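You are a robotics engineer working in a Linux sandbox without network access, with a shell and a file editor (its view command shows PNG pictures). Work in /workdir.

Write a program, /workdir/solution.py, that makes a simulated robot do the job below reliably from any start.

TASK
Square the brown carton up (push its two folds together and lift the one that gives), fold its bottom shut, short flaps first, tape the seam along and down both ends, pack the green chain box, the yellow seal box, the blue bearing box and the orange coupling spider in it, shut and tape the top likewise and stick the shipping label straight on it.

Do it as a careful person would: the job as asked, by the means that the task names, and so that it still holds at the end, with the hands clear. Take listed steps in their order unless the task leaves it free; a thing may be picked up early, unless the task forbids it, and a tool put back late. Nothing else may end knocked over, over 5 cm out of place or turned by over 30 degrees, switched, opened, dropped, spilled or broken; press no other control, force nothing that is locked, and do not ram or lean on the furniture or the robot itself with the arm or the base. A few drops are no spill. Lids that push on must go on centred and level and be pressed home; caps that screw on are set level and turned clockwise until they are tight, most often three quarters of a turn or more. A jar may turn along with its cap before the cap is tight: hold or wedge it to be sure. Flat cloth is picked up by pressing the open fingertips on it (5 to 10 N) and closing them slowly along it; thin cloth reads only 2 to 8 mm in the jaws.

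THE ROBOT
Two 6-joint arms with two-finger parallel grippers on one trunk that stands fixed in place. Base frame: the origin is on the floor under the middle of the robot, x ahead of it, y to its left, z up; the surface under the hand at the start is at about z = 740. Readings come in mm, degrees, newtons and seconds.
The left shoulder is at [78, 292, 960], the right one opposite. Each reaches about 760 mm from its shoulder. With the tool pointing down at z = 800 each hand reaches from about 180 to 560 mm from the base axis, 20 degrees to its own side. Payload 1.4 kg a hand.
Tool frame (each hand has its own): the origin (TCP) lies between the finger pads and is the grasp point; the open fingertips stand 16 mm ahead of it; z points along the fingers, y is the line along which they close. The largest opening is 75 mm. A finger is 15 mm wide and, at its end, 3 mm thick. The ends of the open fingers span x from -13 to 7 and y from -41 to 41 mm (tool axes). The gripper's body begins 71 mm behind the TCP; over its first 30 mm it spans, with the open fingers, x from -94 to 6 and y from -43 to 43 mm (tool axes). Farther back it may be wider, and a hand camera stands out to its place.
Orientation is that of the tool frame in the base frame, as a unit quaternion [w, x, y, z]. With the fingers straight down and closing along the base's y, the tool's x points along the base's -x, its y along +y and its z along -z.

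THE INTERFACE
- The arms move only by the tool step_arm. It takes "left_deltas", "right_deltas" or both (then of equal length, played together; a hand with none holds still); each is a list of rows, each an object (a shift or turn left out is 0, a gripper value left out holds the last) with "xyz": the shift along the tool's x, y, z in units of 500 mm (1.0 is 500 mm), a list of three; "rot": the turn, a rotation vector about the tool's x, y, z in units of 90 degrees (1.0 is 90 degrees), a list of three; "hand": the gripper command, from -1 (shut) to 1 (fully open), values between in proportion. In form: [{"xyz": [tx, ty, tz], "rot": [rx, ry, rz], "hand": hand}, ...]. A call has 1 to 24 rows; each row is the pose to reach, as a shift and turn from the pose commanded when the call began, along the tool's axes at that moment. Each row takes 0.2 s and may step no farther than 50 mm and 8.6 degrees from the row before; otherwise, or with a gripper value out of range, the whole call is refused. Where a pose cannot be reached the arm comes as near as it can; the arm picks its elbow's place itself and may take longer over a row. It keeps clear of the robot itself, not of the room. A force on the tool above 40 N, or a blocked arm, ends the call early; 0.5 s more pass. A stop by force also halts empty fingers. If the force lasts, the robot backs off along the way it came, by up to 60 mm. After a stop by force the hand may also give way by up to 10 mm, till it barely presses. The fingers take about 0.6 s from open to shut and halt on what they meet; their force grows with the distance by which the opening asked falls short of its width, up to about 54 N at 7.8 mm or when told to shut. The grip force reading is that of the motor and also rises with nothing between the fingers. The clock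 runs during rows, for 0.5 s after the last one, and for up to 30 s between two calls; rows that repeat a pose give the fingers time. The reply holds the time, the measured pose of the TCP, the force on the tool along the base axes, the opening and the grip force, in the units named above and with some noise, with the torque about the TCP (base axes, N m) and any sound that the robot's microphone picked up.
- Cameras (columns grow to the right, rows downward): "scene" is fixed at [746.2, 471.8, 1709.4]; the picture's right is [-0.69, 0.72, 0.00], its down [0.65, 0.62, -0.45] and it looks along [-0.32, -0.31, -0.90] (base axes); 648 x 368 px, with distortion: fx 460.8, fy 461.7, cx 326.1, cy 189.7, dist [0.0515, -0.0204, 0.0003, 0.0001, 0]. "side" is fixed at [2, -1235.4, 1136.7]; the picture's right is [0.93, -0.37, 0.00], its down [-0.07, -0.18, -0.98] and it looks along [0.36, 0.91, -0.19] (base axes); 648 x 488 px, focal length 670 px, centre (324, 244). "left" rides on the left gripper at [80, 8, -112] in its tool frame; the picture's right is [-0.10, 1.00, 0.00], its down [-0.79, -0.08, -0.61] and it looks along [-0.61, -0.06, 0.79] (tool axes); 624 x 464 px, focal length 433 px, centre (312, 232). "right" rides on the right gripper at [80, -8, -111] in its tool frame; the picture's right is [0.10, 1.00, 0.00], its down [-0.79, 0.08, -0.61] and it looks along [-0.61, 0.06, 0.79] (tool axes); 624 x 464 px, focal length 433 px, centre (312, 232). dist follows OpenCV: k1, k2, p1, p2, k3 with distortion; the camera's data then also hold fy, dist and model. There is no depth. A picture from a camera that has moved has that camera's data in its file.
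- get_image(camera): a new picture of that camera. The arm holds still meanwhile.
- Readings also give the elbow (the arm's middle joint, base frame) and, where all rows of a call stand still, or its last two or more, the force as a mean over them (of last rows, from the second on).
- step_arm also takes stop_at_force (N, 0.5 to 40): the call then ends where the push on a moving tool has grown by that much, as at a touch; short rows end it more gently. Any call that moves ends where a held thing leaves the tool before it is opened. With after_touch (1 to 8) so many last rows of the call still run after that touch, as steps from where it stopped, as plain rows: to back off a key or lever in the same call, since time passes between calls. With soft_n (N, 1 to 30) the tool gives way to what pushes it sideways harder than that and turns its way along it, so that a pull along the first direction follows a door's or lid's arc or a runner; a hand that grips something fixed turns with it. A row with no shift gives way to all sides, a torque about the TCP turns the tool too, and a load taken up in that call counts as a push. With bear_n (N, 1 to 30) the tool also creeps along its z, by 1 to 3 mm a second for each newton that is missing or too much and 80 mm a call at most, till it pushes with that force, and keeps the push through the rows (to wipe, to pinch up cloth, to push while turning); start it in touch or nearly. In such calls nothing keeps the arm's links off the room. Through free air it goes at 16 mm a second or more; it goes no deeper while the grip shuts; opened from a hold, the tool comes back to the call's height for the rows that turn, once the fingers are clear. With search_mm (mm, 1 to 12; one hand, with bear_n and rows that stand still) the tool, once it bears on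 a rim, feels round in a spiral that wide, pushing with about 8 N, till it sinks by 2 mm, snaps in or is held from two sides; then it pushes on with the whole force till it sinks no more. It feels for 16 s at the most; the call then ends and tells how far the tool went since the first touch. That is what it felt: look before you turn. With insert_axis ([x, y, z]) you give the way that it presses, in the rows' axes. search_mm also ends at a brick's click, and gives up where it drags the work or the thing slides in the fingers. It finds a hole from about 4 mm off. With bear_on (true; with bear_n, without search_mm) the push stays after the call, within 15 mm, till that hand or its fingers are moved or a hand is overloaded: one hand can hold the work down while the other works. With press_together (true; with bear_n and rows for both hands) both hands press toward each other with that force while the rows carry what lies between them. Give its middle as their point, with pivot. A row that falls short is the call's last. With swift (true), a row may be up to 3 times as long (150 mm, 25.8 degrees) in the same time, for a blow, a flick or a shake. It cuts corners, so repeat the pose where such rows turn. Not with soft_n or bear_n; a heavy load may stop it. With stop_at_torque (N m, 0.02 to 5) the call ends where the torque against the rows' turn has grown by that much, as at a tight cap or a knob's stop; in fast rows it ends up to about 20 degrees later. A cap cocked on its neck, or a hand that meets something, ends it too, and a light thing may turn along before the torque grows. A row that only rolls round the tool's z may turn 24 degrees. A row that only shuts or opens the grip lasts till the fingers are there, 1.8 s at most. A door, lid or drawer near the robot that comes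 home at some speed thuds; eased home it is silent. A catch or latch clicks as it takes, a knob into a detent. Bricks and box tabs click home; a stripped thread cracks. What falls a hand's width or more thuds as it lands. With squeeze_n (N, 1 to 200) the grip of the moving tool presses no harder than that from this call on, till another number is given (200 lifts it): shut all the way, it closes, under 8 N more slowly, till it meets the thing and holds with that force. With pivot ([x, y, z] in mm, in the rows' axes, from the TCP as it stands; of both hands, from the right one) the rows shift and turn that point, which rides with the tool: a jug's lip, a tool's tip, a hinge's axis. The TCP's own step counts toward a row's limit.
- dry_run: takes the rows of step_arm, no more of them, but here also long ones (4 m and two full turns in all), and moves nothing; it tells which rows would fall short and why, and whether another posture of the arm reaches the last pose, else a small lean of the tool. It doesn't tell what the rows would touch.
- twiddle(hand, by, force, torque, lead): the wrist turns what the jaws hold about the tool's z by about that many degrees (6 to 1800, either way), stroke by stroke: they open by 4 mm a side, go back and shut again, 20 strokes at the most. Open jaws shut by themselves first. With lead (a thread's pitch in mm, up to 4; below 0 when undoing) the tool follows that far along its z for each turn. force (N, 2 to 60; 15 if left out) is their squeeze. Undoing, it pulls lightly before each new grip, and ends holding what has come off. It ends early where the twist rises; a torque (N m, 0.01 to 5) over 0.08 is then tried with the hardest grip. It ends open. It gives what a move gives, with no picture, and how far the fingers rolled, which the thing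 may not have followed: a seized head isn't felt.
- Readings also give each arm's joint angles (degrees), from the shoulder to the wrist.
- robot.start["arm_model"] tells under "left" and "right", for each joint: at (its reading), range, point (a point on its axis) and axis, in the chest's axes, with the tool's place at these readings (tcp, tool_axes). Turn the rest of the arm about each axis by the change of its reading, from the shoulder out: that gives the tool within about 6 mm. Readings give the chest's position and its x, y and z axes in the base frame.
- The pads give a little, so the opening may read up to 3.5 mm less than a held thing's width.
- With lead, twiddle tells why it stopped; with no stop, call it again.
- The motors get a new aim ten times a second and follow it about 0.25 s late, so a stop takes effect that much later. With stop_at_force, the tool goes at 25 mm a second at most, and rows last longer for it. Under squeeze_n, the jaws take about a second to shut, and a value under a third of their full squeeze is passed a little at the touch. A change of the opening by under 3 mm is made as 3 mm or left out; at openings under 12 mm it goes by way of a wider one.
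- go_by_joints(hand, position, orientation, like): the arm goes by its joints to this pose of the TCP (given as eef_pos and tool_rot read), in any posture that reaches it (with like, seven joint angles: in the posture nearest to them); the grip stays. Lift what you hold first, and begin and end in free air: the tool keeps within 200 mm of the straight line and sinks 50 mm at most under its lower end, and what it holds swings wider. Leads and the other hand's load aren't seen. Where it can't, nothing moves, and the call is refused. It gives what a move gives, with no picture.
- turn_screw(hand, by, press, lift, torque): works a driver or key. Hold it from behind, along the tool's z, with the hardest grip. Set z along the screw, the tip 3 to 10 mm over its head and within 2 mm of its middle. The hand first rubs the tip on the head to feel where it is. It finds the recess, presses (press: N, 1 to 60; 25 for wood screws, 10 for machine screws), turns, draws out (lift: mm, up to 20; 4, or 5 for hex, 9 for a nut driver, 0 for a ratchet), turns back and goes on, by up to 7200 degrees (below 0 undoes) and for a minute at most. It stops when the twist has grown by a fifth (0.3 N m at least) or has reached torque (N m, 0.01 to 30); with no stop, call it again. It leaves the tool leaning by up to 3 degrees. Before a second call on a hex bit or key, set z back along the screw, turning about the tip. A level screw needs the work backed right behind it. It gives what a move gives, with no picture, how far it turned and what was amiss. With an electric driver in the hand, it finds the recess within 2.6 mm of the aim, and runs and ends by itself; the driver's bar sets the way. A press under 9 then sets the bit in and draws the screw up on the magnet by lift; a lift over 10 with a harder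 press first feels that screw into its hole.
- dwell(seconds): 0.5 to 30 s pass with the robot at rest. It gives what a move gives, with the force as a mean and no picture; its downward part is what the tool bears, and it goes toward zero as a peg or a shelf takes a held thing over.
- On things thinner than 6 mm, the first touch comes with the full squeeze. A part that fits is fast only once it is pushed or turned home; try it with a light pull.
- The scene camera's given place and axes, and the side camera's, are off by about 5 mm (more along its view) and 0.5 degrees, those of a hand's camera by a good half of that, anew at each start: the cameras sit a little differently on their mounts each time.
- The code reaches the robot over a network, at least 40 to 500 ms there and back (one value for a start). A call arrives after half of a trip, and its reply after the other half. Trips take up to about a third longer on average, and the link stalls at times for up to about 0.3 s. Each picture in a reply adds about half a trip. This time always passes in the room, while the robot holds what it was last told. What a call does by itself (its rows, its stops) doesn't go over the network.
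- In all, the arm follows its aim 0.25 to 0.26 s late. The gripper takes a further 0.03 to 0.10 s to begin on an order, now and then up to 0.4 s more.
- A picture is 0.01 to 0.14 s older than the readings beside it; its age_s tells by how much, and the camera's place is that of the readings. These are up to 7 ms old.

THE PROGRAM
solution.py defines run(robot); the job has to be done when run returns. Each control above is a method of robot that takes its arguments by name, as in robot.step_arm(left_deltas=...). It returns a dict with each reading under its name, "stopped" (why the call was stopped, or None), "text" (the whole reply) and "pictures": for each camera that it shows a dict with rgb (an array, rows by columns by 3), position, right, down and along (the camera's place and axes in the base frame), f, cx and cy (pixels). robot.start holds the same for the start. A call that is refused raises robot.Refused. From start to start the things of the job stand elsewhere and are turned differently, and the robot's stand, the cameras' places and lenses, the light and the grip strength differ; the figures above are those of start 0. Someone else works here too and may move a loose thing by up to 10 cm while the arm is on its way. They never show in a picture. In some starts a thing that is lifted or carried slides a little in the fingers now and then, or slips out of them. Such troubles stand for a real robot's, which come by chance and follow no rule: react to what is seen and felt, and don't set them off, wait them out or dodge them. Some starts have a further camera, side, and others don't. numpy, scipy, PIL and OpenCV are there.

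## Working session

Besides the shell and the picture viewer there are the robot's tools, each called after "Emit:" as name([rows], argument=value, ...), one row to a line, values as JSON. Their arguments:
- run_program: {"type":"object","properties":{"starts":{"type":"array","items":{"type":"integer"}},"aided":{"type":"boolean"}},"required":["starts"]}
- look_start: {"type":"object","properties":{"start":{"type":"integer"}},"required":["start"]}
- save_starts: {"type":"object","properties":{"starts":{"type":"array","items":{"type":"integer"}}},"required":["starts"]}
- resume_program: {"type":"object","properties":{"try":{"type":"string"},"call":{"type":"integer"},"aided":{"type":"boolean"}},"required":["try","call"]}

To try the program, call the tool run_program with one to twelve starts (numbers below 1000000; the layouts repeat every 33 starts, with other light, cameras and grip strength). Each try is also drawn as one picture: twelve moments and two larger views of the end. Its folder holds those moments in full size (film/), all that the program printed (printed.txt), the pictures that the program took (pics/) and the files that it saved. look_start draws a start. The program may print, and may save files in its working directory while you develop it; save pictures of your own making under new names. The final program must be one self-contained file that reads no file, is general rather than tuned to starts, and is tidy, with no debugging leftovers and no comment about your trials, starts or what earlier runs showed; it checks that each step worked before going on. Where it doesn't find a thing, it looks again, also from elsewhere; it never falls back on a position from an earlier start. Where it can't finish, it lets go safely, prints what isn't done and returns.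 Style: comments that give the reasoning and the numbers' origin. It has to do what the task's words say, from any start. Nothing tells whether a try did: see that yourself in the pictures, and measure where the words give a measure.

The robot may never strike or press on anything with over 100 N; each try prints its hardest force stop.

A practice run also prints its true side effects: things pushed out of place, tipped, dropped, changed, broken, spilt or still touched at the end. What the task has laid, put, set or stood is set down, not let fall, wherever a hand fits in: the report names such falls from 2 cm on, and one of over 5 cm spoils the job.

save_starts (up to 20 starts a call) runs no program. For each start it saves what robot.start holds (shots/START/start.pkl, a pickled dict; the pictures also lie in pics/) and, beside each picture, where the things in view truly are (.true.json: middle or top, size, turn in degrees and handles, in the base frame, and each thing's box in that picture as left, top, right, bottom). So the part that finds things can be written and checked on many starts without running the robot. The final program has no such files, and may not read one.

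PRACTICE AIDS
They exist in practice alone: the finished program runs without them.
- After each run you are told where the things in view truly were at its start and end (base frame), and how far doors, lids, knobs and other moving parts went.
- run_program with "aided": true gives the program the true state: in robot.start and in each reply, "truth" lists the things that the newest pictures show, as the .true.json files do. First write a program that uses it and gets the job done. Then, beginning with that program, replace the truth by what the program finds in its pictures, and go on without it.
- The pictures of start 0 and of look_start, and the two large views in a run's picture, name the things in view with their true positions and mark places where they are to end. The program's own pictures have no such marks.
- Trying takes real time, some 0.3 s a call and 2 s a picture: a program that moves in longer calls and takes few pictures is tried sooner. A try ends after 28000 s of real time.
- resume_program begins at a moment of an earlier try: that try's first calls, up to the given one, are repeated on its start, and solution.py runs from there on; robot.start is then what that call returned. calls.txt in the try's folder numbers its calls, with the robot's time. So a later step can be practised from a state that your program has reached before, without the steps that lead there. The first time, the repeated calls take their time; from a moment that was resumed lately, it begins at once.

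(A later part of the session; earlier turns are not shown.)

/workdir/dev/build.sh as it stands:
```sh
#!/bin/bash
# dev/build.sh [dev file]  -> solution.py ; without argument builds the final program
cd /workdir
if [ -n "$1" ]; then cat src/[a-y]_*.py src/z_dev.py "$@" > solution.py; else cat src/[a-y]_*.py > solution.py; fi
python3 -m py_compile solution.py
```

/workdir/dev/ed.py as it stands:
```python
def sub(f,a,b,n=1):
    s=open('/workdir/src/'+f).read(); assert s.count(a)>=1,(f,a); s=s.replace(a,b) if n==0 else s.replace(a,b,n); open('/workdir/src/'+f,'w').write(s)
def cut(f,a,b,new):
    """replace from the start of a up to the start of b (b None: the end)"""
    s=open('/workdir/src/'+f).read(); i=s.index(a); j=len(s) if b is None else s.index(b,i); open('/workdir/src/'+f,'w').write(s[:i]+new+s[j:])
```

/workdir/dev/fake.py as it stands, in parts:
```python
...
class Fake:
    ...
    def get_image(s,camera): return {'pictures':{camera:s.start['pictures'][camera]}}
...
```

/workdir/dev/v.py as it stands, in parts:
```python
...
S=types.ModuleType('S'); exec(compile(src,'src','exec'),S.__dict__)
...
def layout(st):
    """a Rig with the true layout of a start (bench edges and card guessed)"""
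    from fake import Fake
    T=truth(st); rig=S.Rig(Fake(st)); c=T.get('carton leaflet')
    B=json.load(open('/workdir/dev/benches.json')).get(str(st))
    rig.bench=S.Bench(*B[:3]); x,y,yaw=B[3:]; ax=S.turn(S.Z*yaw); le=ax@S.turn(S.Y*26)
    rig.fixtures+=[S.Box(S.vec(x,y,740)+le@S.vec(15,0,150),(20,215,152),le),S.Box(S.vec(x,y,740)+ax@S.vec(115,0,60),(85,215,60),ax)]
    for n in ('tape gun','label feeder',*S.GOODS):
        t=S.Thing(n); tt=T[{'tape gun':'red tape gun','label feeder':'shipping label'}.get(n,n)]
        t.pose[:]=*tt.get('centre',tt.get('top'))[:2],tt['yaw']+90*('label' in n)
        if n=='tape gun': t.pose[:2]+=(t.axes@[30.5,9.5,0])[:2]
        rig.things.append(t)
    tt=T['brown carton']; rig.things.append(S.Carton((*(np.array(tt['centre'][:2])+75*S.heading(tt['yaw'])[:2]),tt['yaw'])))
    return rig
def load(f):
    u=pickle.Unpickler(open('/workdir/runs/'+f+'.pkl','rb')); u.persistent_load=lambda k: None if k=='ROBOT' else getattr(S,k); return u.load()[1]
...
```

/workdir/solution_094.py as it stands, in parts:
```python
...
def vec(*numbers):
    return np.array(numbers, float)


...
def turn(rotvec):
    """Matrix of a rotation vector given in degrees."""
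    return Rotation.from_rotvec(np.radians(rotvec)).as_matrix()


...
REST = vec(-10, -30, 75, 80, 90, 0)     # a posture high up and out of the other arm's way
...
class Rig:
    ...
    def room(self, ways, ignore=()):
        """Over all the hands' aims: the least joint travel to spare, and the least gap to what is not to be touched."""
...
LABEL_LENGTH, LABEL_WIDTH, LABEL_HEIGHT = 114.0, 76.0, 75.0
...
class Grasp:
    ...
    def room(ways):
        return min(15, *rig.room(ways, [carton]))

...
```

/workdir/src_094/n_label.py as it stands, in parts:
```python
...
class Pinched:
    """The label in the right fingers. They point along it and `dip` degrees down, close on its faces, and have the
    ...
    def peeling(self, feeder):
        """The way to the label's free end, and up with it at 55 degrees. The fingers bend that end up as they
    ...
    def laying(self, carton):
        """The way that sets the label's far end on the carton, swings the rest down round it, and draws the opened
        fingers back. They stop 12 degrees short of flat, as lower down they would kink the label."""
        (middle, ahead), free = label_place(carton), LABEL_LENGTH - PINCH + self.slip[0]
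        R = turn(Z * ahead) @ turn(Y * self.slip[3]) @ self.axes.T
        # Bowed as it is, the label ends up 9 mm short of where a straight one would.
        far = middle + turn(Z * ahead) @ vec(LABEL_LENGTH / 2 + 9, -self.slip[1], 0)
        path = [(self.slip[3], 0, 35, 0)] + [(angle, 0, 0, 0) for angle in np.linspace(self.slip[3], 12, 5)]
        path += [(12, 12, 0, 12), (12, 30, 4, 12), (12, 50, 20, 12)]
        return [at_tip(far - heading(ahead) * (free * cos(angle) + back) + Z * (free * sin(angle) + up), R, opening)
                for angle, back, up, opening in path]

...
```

View /tmp/m0.png

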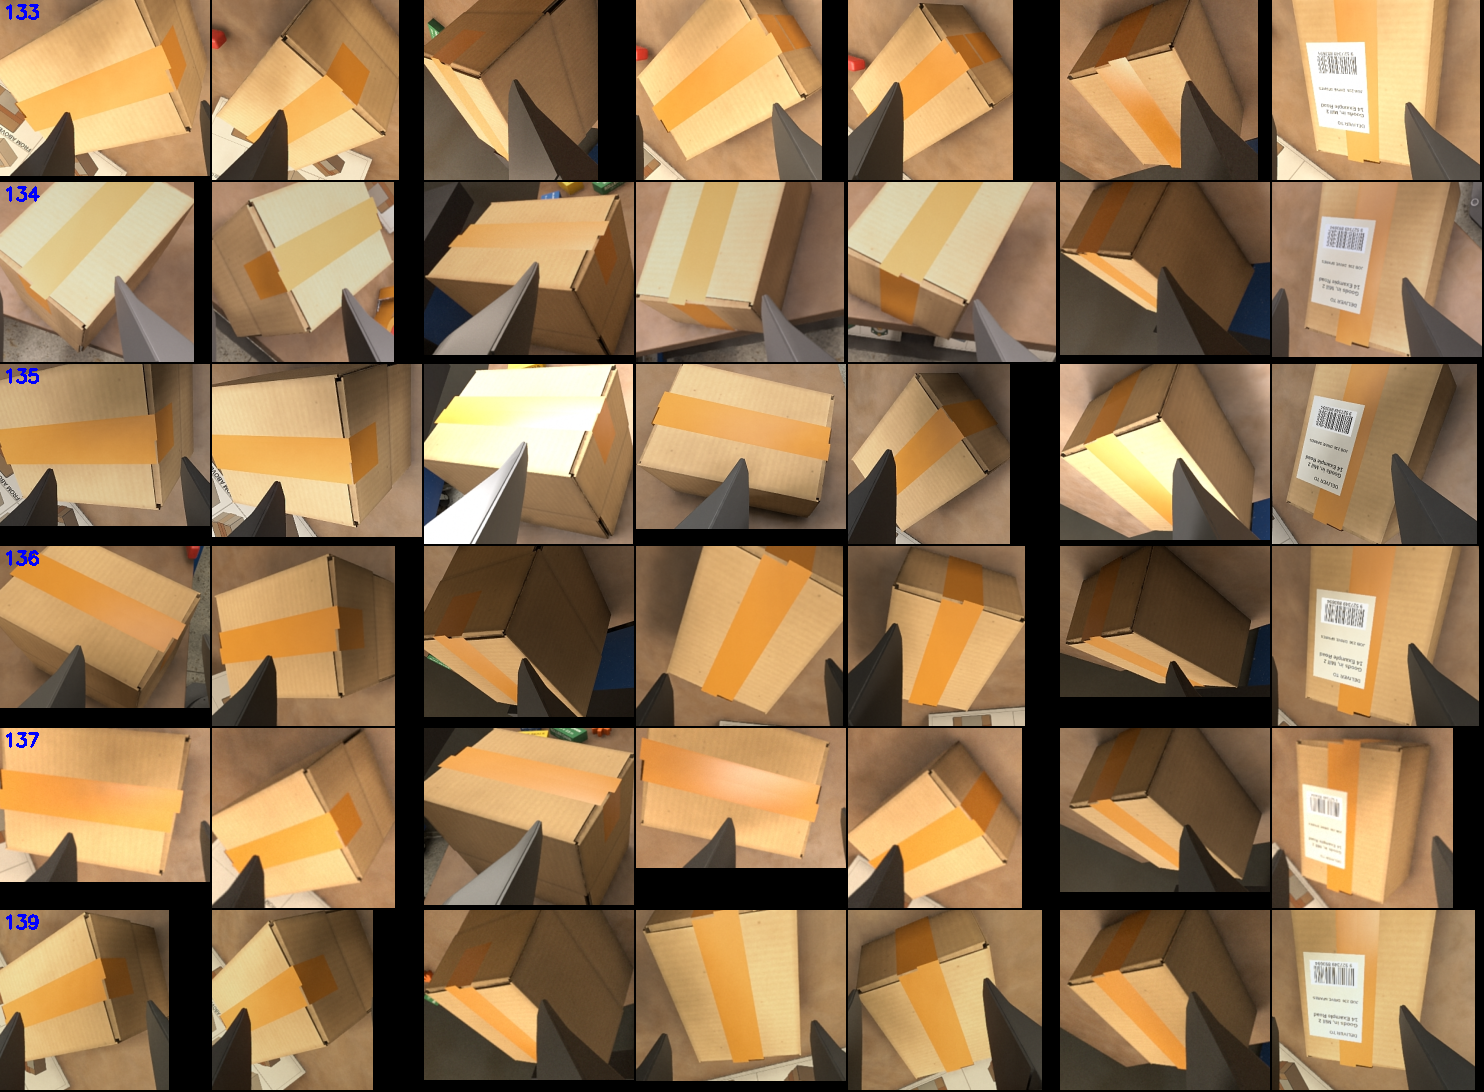

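View /tmp/m1.png

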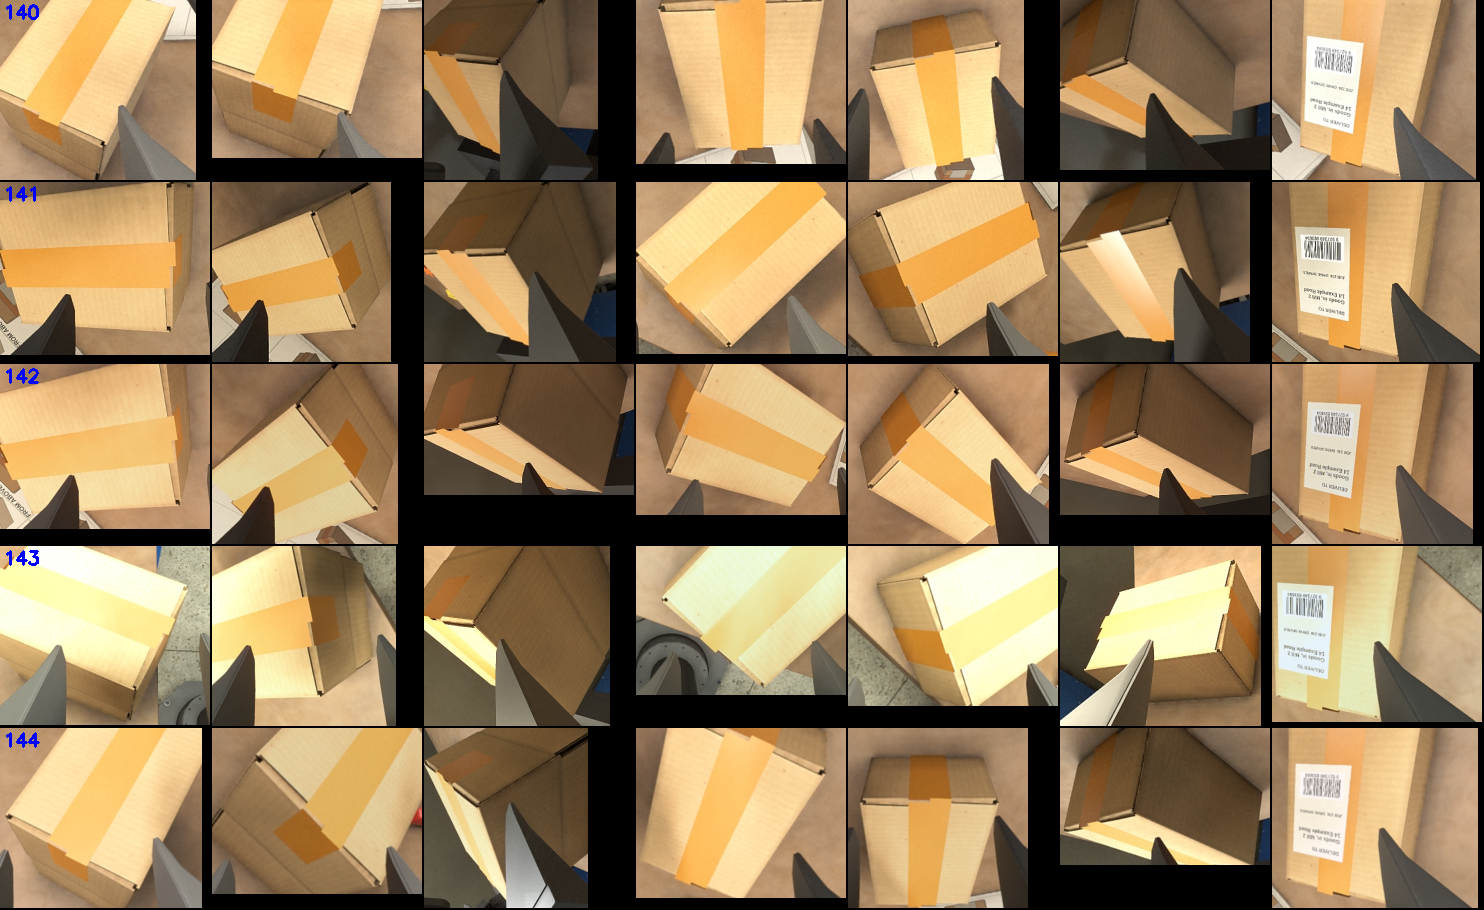

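```bash
cd /workdir; sed -n '58,82p;172,197p' runs/094_start135/calls.txt | awk '{printf "%s:%s%s ", $1,$2,substr($4,1,2)}'; ls runs/094_start135/pics | grep png | sed -n 20,52p | tr '\n' ' '; cat > solution.py <<'EOF'
def run(robot):
    print({k: v for k, v in robot.start.items() if k.endswith(('pos', 't_force', 'angles', 'elbow')) or k in ('stopped', 'time_s') or 'reach' in k})
    robot.get_image(camera='scene'); robot.get_image(camera='left')
EOF
```

```text
58:138.8st 59:139.1ge 60:144.2st 61:144.4ge 62:145.8st 63:147.2st 64:148.8st 65:150.6st 66:152.2st 67:156.7st 68:158.5st 69:159.7st 70:161.5st 71:162.5st 72:164.4st 73:165.4go 74:169.1st 75:170.5go 76:173.5st 77:173.8ge 78:175.7st 79:176.0ge 80:177.3st 81:178.7st 82:180.3st 172:361.4st 173:361.6ge 174:366.7st 175:371.0st 176:372.2st 177:374.4st 178:378.8st 179:382.4st 180:384.6st 181:387.8st 182:388.1ge 183:391.1st 184:391.4ge 185:395.7st 186:398.5st 187:400.1st 188:401.3st 189:406.7st 190:408.6st 191:413.0st 192:414.2go 193:417.5st 194:417.8ge 195:418.9go 196:420.9st 197:421.3ge 048_right.png 054_left.png 057_left.png 059_left.png 062_left.png 064_left.png 068_left.png 070_left.png 073_left.png 077_right.png 080_right.png 099_left.png 101_left.png 115_left.png 117_left.png 131_left.png 134_left.png 148_left.png 151_right.png 172_left.png 174_right.png 206_left.png 208_right.png 218_left.png 221_right.png 232_left.png 235_right.png 247_left.png 249_right.png 291_left.png 293_right.png 296_right.png 299_right.png 
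```

Emit:
resume_program(try="094_start135", call=72)

```text
start 135: the program ran to its end; ended at 165 s after 2 calls; force stops 1, the hardest at 40 N; side effects: none; picture: runs/097_start135/film.png
truly, at the start (base frame, mm): brown carton middle [457.0, 19.0, 742.0], turned -71.0 degrees; green chain box middle [473.0, 446.0, 752.0], turned 123.0 degrees; brown carton inside top [415.0, 4.0, 818.0], turned -71.0 degrees; yellow seal box middle [362.0, 375.0, 755.0], turned 10.0 degrees; blue bearing box middle [379.0, 277.0, 750.0], turned 69.0 degrees; orange coupling spider middle [596.0, 256.0, 749.0], turned 86.0 degrees; shipping label middle [503.0, -493.0, 815.0], turned -78.0 degrees; brown carton left bottom flap middle [367.0, 20.0, 748.0], turned to 0.0 degrees (shut 90.0, open 0.0); brown carton front bottom flap middle [373.0, -10.0, 742.0], turned to 0.0 degrees (shut 90.0, open 0.0); brown carton back bottom flap middle [421.0, -152.0, 751.0], turned to 0.0 degrees (shut 90.0, open 0.0); brown carton right bottom flap middle [434.0, -179.0, 744.0], turned to -0.0 degrees (shut 90.0, open 0.0); brown carton left wall middle [447.0, 47.0, 748.0], turned to 2.0 degrees (shut 90.0, open 0.0); brown carton back wall middle [505.0, -124.0, 751.0], turned to 178.0 degrees (shut 90.0, open 0.0); brown carton left top flap middle [528.0, 74.0, 748.0], turned to 0.0 degrees (shut 90.0, open 0.0); red tape gun middle [463.0, -303.0, 769.0], turned -3.0 degrees; brown carton front top flap middle [541.0, 47.0, 742.0], turned to 0.0 degrees (shut 90.0, open 0.0)
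truly, at the end (base frame, mm): green chain box middle [473.0, 446.0, 752.0], turned 123.0 degrees; brown carton inside top [415.0, 4.0, 818.0], turned -71.0 degrees; yellow seal box middle [362.0, 375.0, 755.0], turned 10.0 degrees; blue bearing box middle [379.0, 277.0, 750.0], turned 69.0 degrees; orange coupling spider middle [596.0, 256.0, 749.0], turned 86.0 degrees; shipping label middle [503.0, -493.0, 815.0], turned -78.0 degrees; red tape gun middle [371.0, -411.0, 769.0], turned 39.0 degrees; label feeder middle [529.0, -487.0, 777.0], turned -78.0 degrees; brown carton right bottom flap middle [434.0, -179.0, 744.0], turned to -0.0 degrees (shut 90.0, open 0.0); brown carton back bottom flap middle [421.0, -152.0, 751.0], turned to 0.0 degrees (shut 90.0, open 0.0); brown carton back wall middle [505.0, -124.0, 751.0], turned to 178.0 degrees (shut 90.0, open 0.0)
truly, parts that move: brown carton left bottom flap turns from 90 (shut) to 0 (open) degrees: 0 at the start, 0 to 0 on the way, 0 at the end; brown carton front bottom flap turns from 90 (shut) to 0 (open) degrees: 0 at the start, 0 to 0 on the way, 0 at the end; brown carton back bottom flap turns from 90 (shut) to 0 (open) degrees: 0 at the start, 0 to 0 on the way, 0 at the end; brown carton right bottom flap turns from 90 (shut) to 0 (open) degrees: -0 at the start, -0 to -0 on the way, -0 at the end; brown carton left wall turns from 90 (shut) to 0 (open) degrees: 2 at the start, 2 to 2 on the way, 2 at the end; brown carton back wall turns from 90 (shut) to 0 (open) degrees: 178 at the start, 178 to 178 on the way, 178 at the end; brown carton left top flap turns from 90 (shut) to 0 (open) degrees: 0 at the start, 0 to 0 on the way, 0 at the end; brown carton front top flap turns from 90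 (shut) to 0 (open) degrees: 0 at the start, 0 to 0 on the way, 0 at the end
{'stopped': None, 'time_s': 164.4, 'left_eef_pos': [251.6, 339.2, 1237.8], 'left_force': [0.6, -0.1, -0.6], 'left_joint angles': [-9.9, -29.9, 0.0, 74.4, 78.4, 91.4, -2.2], 'left_elbow': [-50.0, 281.0, 1188.8], 'right_eef_pos': [338.2, -462.2, 831.7], 'right_force': [0.9, 0.4, -1.6], 'right_joint angles': [-24.1, 24.6, 0.0, 109.6, 47.5, 88.5, -62.8], 'right_elbow': [179.0, -353.0, 1200.0]}
```

```bash
cd /workdir; cat > solution.py <<'EOF'
def run(robot):
    print({k: v for k, v in robot.start.items() if k.startswith('right_') or k in ('stopped', 'time_s', 'heard') or 'reach' in k})
    robot.get_image(camera='scene'); robot.get_image(camera='right')
    try: robot.get_image(camera='side')
    except Exception: pass
EOF
```

```text
(no output)
```

Emit:
resume_program(try="094_start135", call=70)

```text
start 135: the program ran to its end; ended at 163 s after 3 calls; force stops 0; side effects: sp gun is still touched; picture: runs/098_start135/film.png
truly, at the start (base frame, mm): brown carton middle [457.0, 19.0, 742.0], turned -71.0 degrees; green chain box middle [473.0, 446.0, 752.0], turned 123.0 degrees; brown carton inside top [415.0, 4.0, 818.0], turned -71.0 degrees; yellow seal box middle [362.0, 375.0, 755.0], turned 10.0 degrees; blue bearing box middle [379.0, 277.0, 750.0], turned 69.0 degrees; orange coupling spider middle [596.0, 256.0, 749.0], turned 86.0 degrees; shipping label middle [503.0, -493.0, 815.0], turned -78.0 degrees; brown carton left bottom flap middle [367.0, 20.0, 748.0], turned to 0.0 degrees (shut 90.0, open 0.0); brown carton front bottom flap middle [373.0, -10.0, 742.0], turned to 0.0 degrees (shut 90.0, open 0.0); brown carton back bottom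 flap middle [421.0, -152.0, 751.0], turned to 0.0 degrees (shut 90.0, open 0.0); brown carton right bottom flap middle [434.0, -179.0, 744.0], turned to -0.0 degrees (shut 90.0, open 0.0); brown carton left wall middle [447.0, 47.0, 748.0], turned to 2.0 degrees (shut 90.0, open 0.0); brown carton back wall middle [505.0, -124.0, 751.0], turned to 178.0 degrees (shut 90.0, open 0.0); brown carton left top flap middle [528.0, 74.0, 748.0], turned to 0.0 degrees (shut 90.0, open 0.0); red tape gun middle [463.0, -303.0, 769.0], turned -3.0 degrees; brown carton front top flap middle [541.0, 47.0, 742.0], turned to 0.0 degrees (shut 90.0, open 0.0)
truly, at the end (base frame, mm): brown carton middle [457.0, 19.0, 742.0], turned -71.0 degrees; green chain box middle [473.0, 446.0, 752.0], turned 123.0 degrees; brown carton inside top [415.0, 4.0, 818.0], turned -71.0 degrees; yellow seal box middle [362.0, 375.0, 755.0], turned 10.0 degrees; blue bearing box middle [379.0, 277.0, 750.0], turned 69.0 degrees; orange coupling spider middle [596.0, 256.0, 749.0], turned 86.0 degrees; shipping label middle [503.0, -493.0, 815.0], turned -78.0 degrees; red tape gun middle [371.0, -413.0, 769.0], turned 40.0 degrees; label feeder middle [529.0, -487.0, 777.0], turned -78.0 degrees; brown carton right bottom flap middle [434.0, -179.0, 744.0], turned to -0.0 degrees (shut 90.0, open 0.0); brown carton back bottom flap middle [421.0, -152.0, 751.0], turned to 0.0 degrees (shut 90.0, open 0.0); brown carton right wall middle [514.0, -152.0, 744.0], turned to 2.0 degrees (shut 90.0, open 0.0); brown carton back wall middle [505.0, -124.0, 751.0], turned to 178.0 degrees (shut 90.0, open 0.0); brown carton right top flap middle [595.0, -125.0, 744.0], turned to -0.0 degrees (shut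 90.0, open 0.0); brown carton back top flap middle [589.0, -95.0, 751.0], turned to 0.0 degrees (shut 90.0, open 0.0)
truly, parts that move: brown carton left bottom flap turns from 90 (shut) to 0 (open) degrees: 0 at the start, 0 to 0 on the way, 0 at the end; brown carton front bottom flap turns from 90 (shut) to 0 (open) degrees: 0 at the start, 0 to 0 on the way, 0 at the end; brown carton back bottom flap turns from 90 (shut) to 0 (open) degrees: 0 at the start, 0 to 0 on the way, 0 at the end; brown carton right bottom flap turns from 90 (shut) to 0 (open) degrees: -0 at the start, -0 to -0 on the way, -0 at the end; brown carton left wall turns from 90 (shut) to 0 (open) degrees: 2 at the start, 2 to 2 on the way, 2 at the end; brown carton back wall turns from 90 (shut) to 0 (open) degrees: 178 at the start, 178 to 178 on the way, 178 at the end; brown carton left top flap turns from 90 (shut) to 0 (open) degrees: 0 at the start, 0 to 0 on the way, 0 at the end; brown carton front top flap turns from 90 (shut) to 0 (open) degrees: 0 at the start, 0 to 0 on the way, 0 at the end
{'stopped': None, 'time_s': 161.5, 'right_eef_pos': [339.2, -460.8, 768.8], 'right_tool_rot': [-0.002, -0.333, 0.943, 0.021], 'right_force': [1.1, 0.3, 10.9], 'right_torque': [0.3, 0.33, -0.04], 'right_grip_width': 21.8, 'right_grip_force': 56.8, 'right_joint angles': [-23.9, 33.0, 0.0, 113.8, 35.0, 88.4, -62.8], 'right_elbow': [210.0, -366.0, 1181.0]}
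```

```bash
cd /workdir; cp solution_094.py solution.py; cd dev; cat > tlay.py <<'EOF'
from v import *
out=[]
for d in sorted(glob.glob('/workdir/runs/0[789]*/k17.pkl')):
    if d.split('/')[-2][:3] not in('076','083','088','092'): continue
    rig=load(d.split('runs/')[1][:-4]); arm=rig.right; c=rig.carton; f=rig.feeder
    for a in rig.arms: a.reading=S.REST.copy()
    sc=lambda h:min(9,*rig.room({arm:h.peeling(f)[1:]},[f]),*rig.room({arm:h.laying(c)},[c]))
    H=[S.Pinched(arm,s,dip) for dip in(38,46) for s in(1,-1)]; h=max(H,key=sc); out.append('%d:%.0f'%(H.index(h),sc(h)))
print(*out)
EOF
export OMP_NUM_THREADS=1; python3 tlay.py; cat > /tmp/e.py <<'EOF'
import sys; sys.path.insert(0,'/workdir/dev')
from ed import *
sub('n_label.py','''        # Bowed as it is, the label ends up 9 mm short of where a straight one would.
        far = middle + turn(Z * ahead) @ vec(LABEL_LENGTH / 2 + 9, -self.slip[1], 0)''','''        far = middle + turn(Z * ahead) @ vec(LABEL_LENGTH / 2, -self.slip[1], 0)''')
EOF
python3 /tmp/e.py; python3 tlay.py
```

```text
0:9 3:9 3:9 1:9 1:9 1:9 1:9 0:9 0:9 0:9 1:9 0:9 1:9 2:9 0:9 0:9 0:9 0:9 1:9 1:9 2:9 0:9 1:9 1:9 3:5 1:9 1:9 0:9 0:9 0:9 0:9 1:9 0:9 0:9 2:5 1:9 1:9 1:9 0:9 0:9 0:9 0:9 0:9 1:9 0:9
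0:9 3:9 3:9 1:9 1:9 1:9 1:9 0:9 0:9 0:9 1:9 0:9 1:9 2:9 0:9 0:9 0:9 0:9 1:9 1:9 2:9 0:9 1:9 1:9 3:5 1:9 1:9 0:9 0:9 0:9 0:9 1:9 0:9 0:9 2:5 1:9 1:9 1:9 0:9 0:9 0:9 0:9 0:9 1:9 0:9
```

```bash
cd /workdir; dev/build.sh; awk 'length>120{print FILENAME": "FNR}' solution.py; rm -rf src_099; cp -r src src_099; cp solution.py solution_099.py; df -h /workdir | tail -1
```

```text
/dev/vda        252G  6.7G   75G   9% /
```

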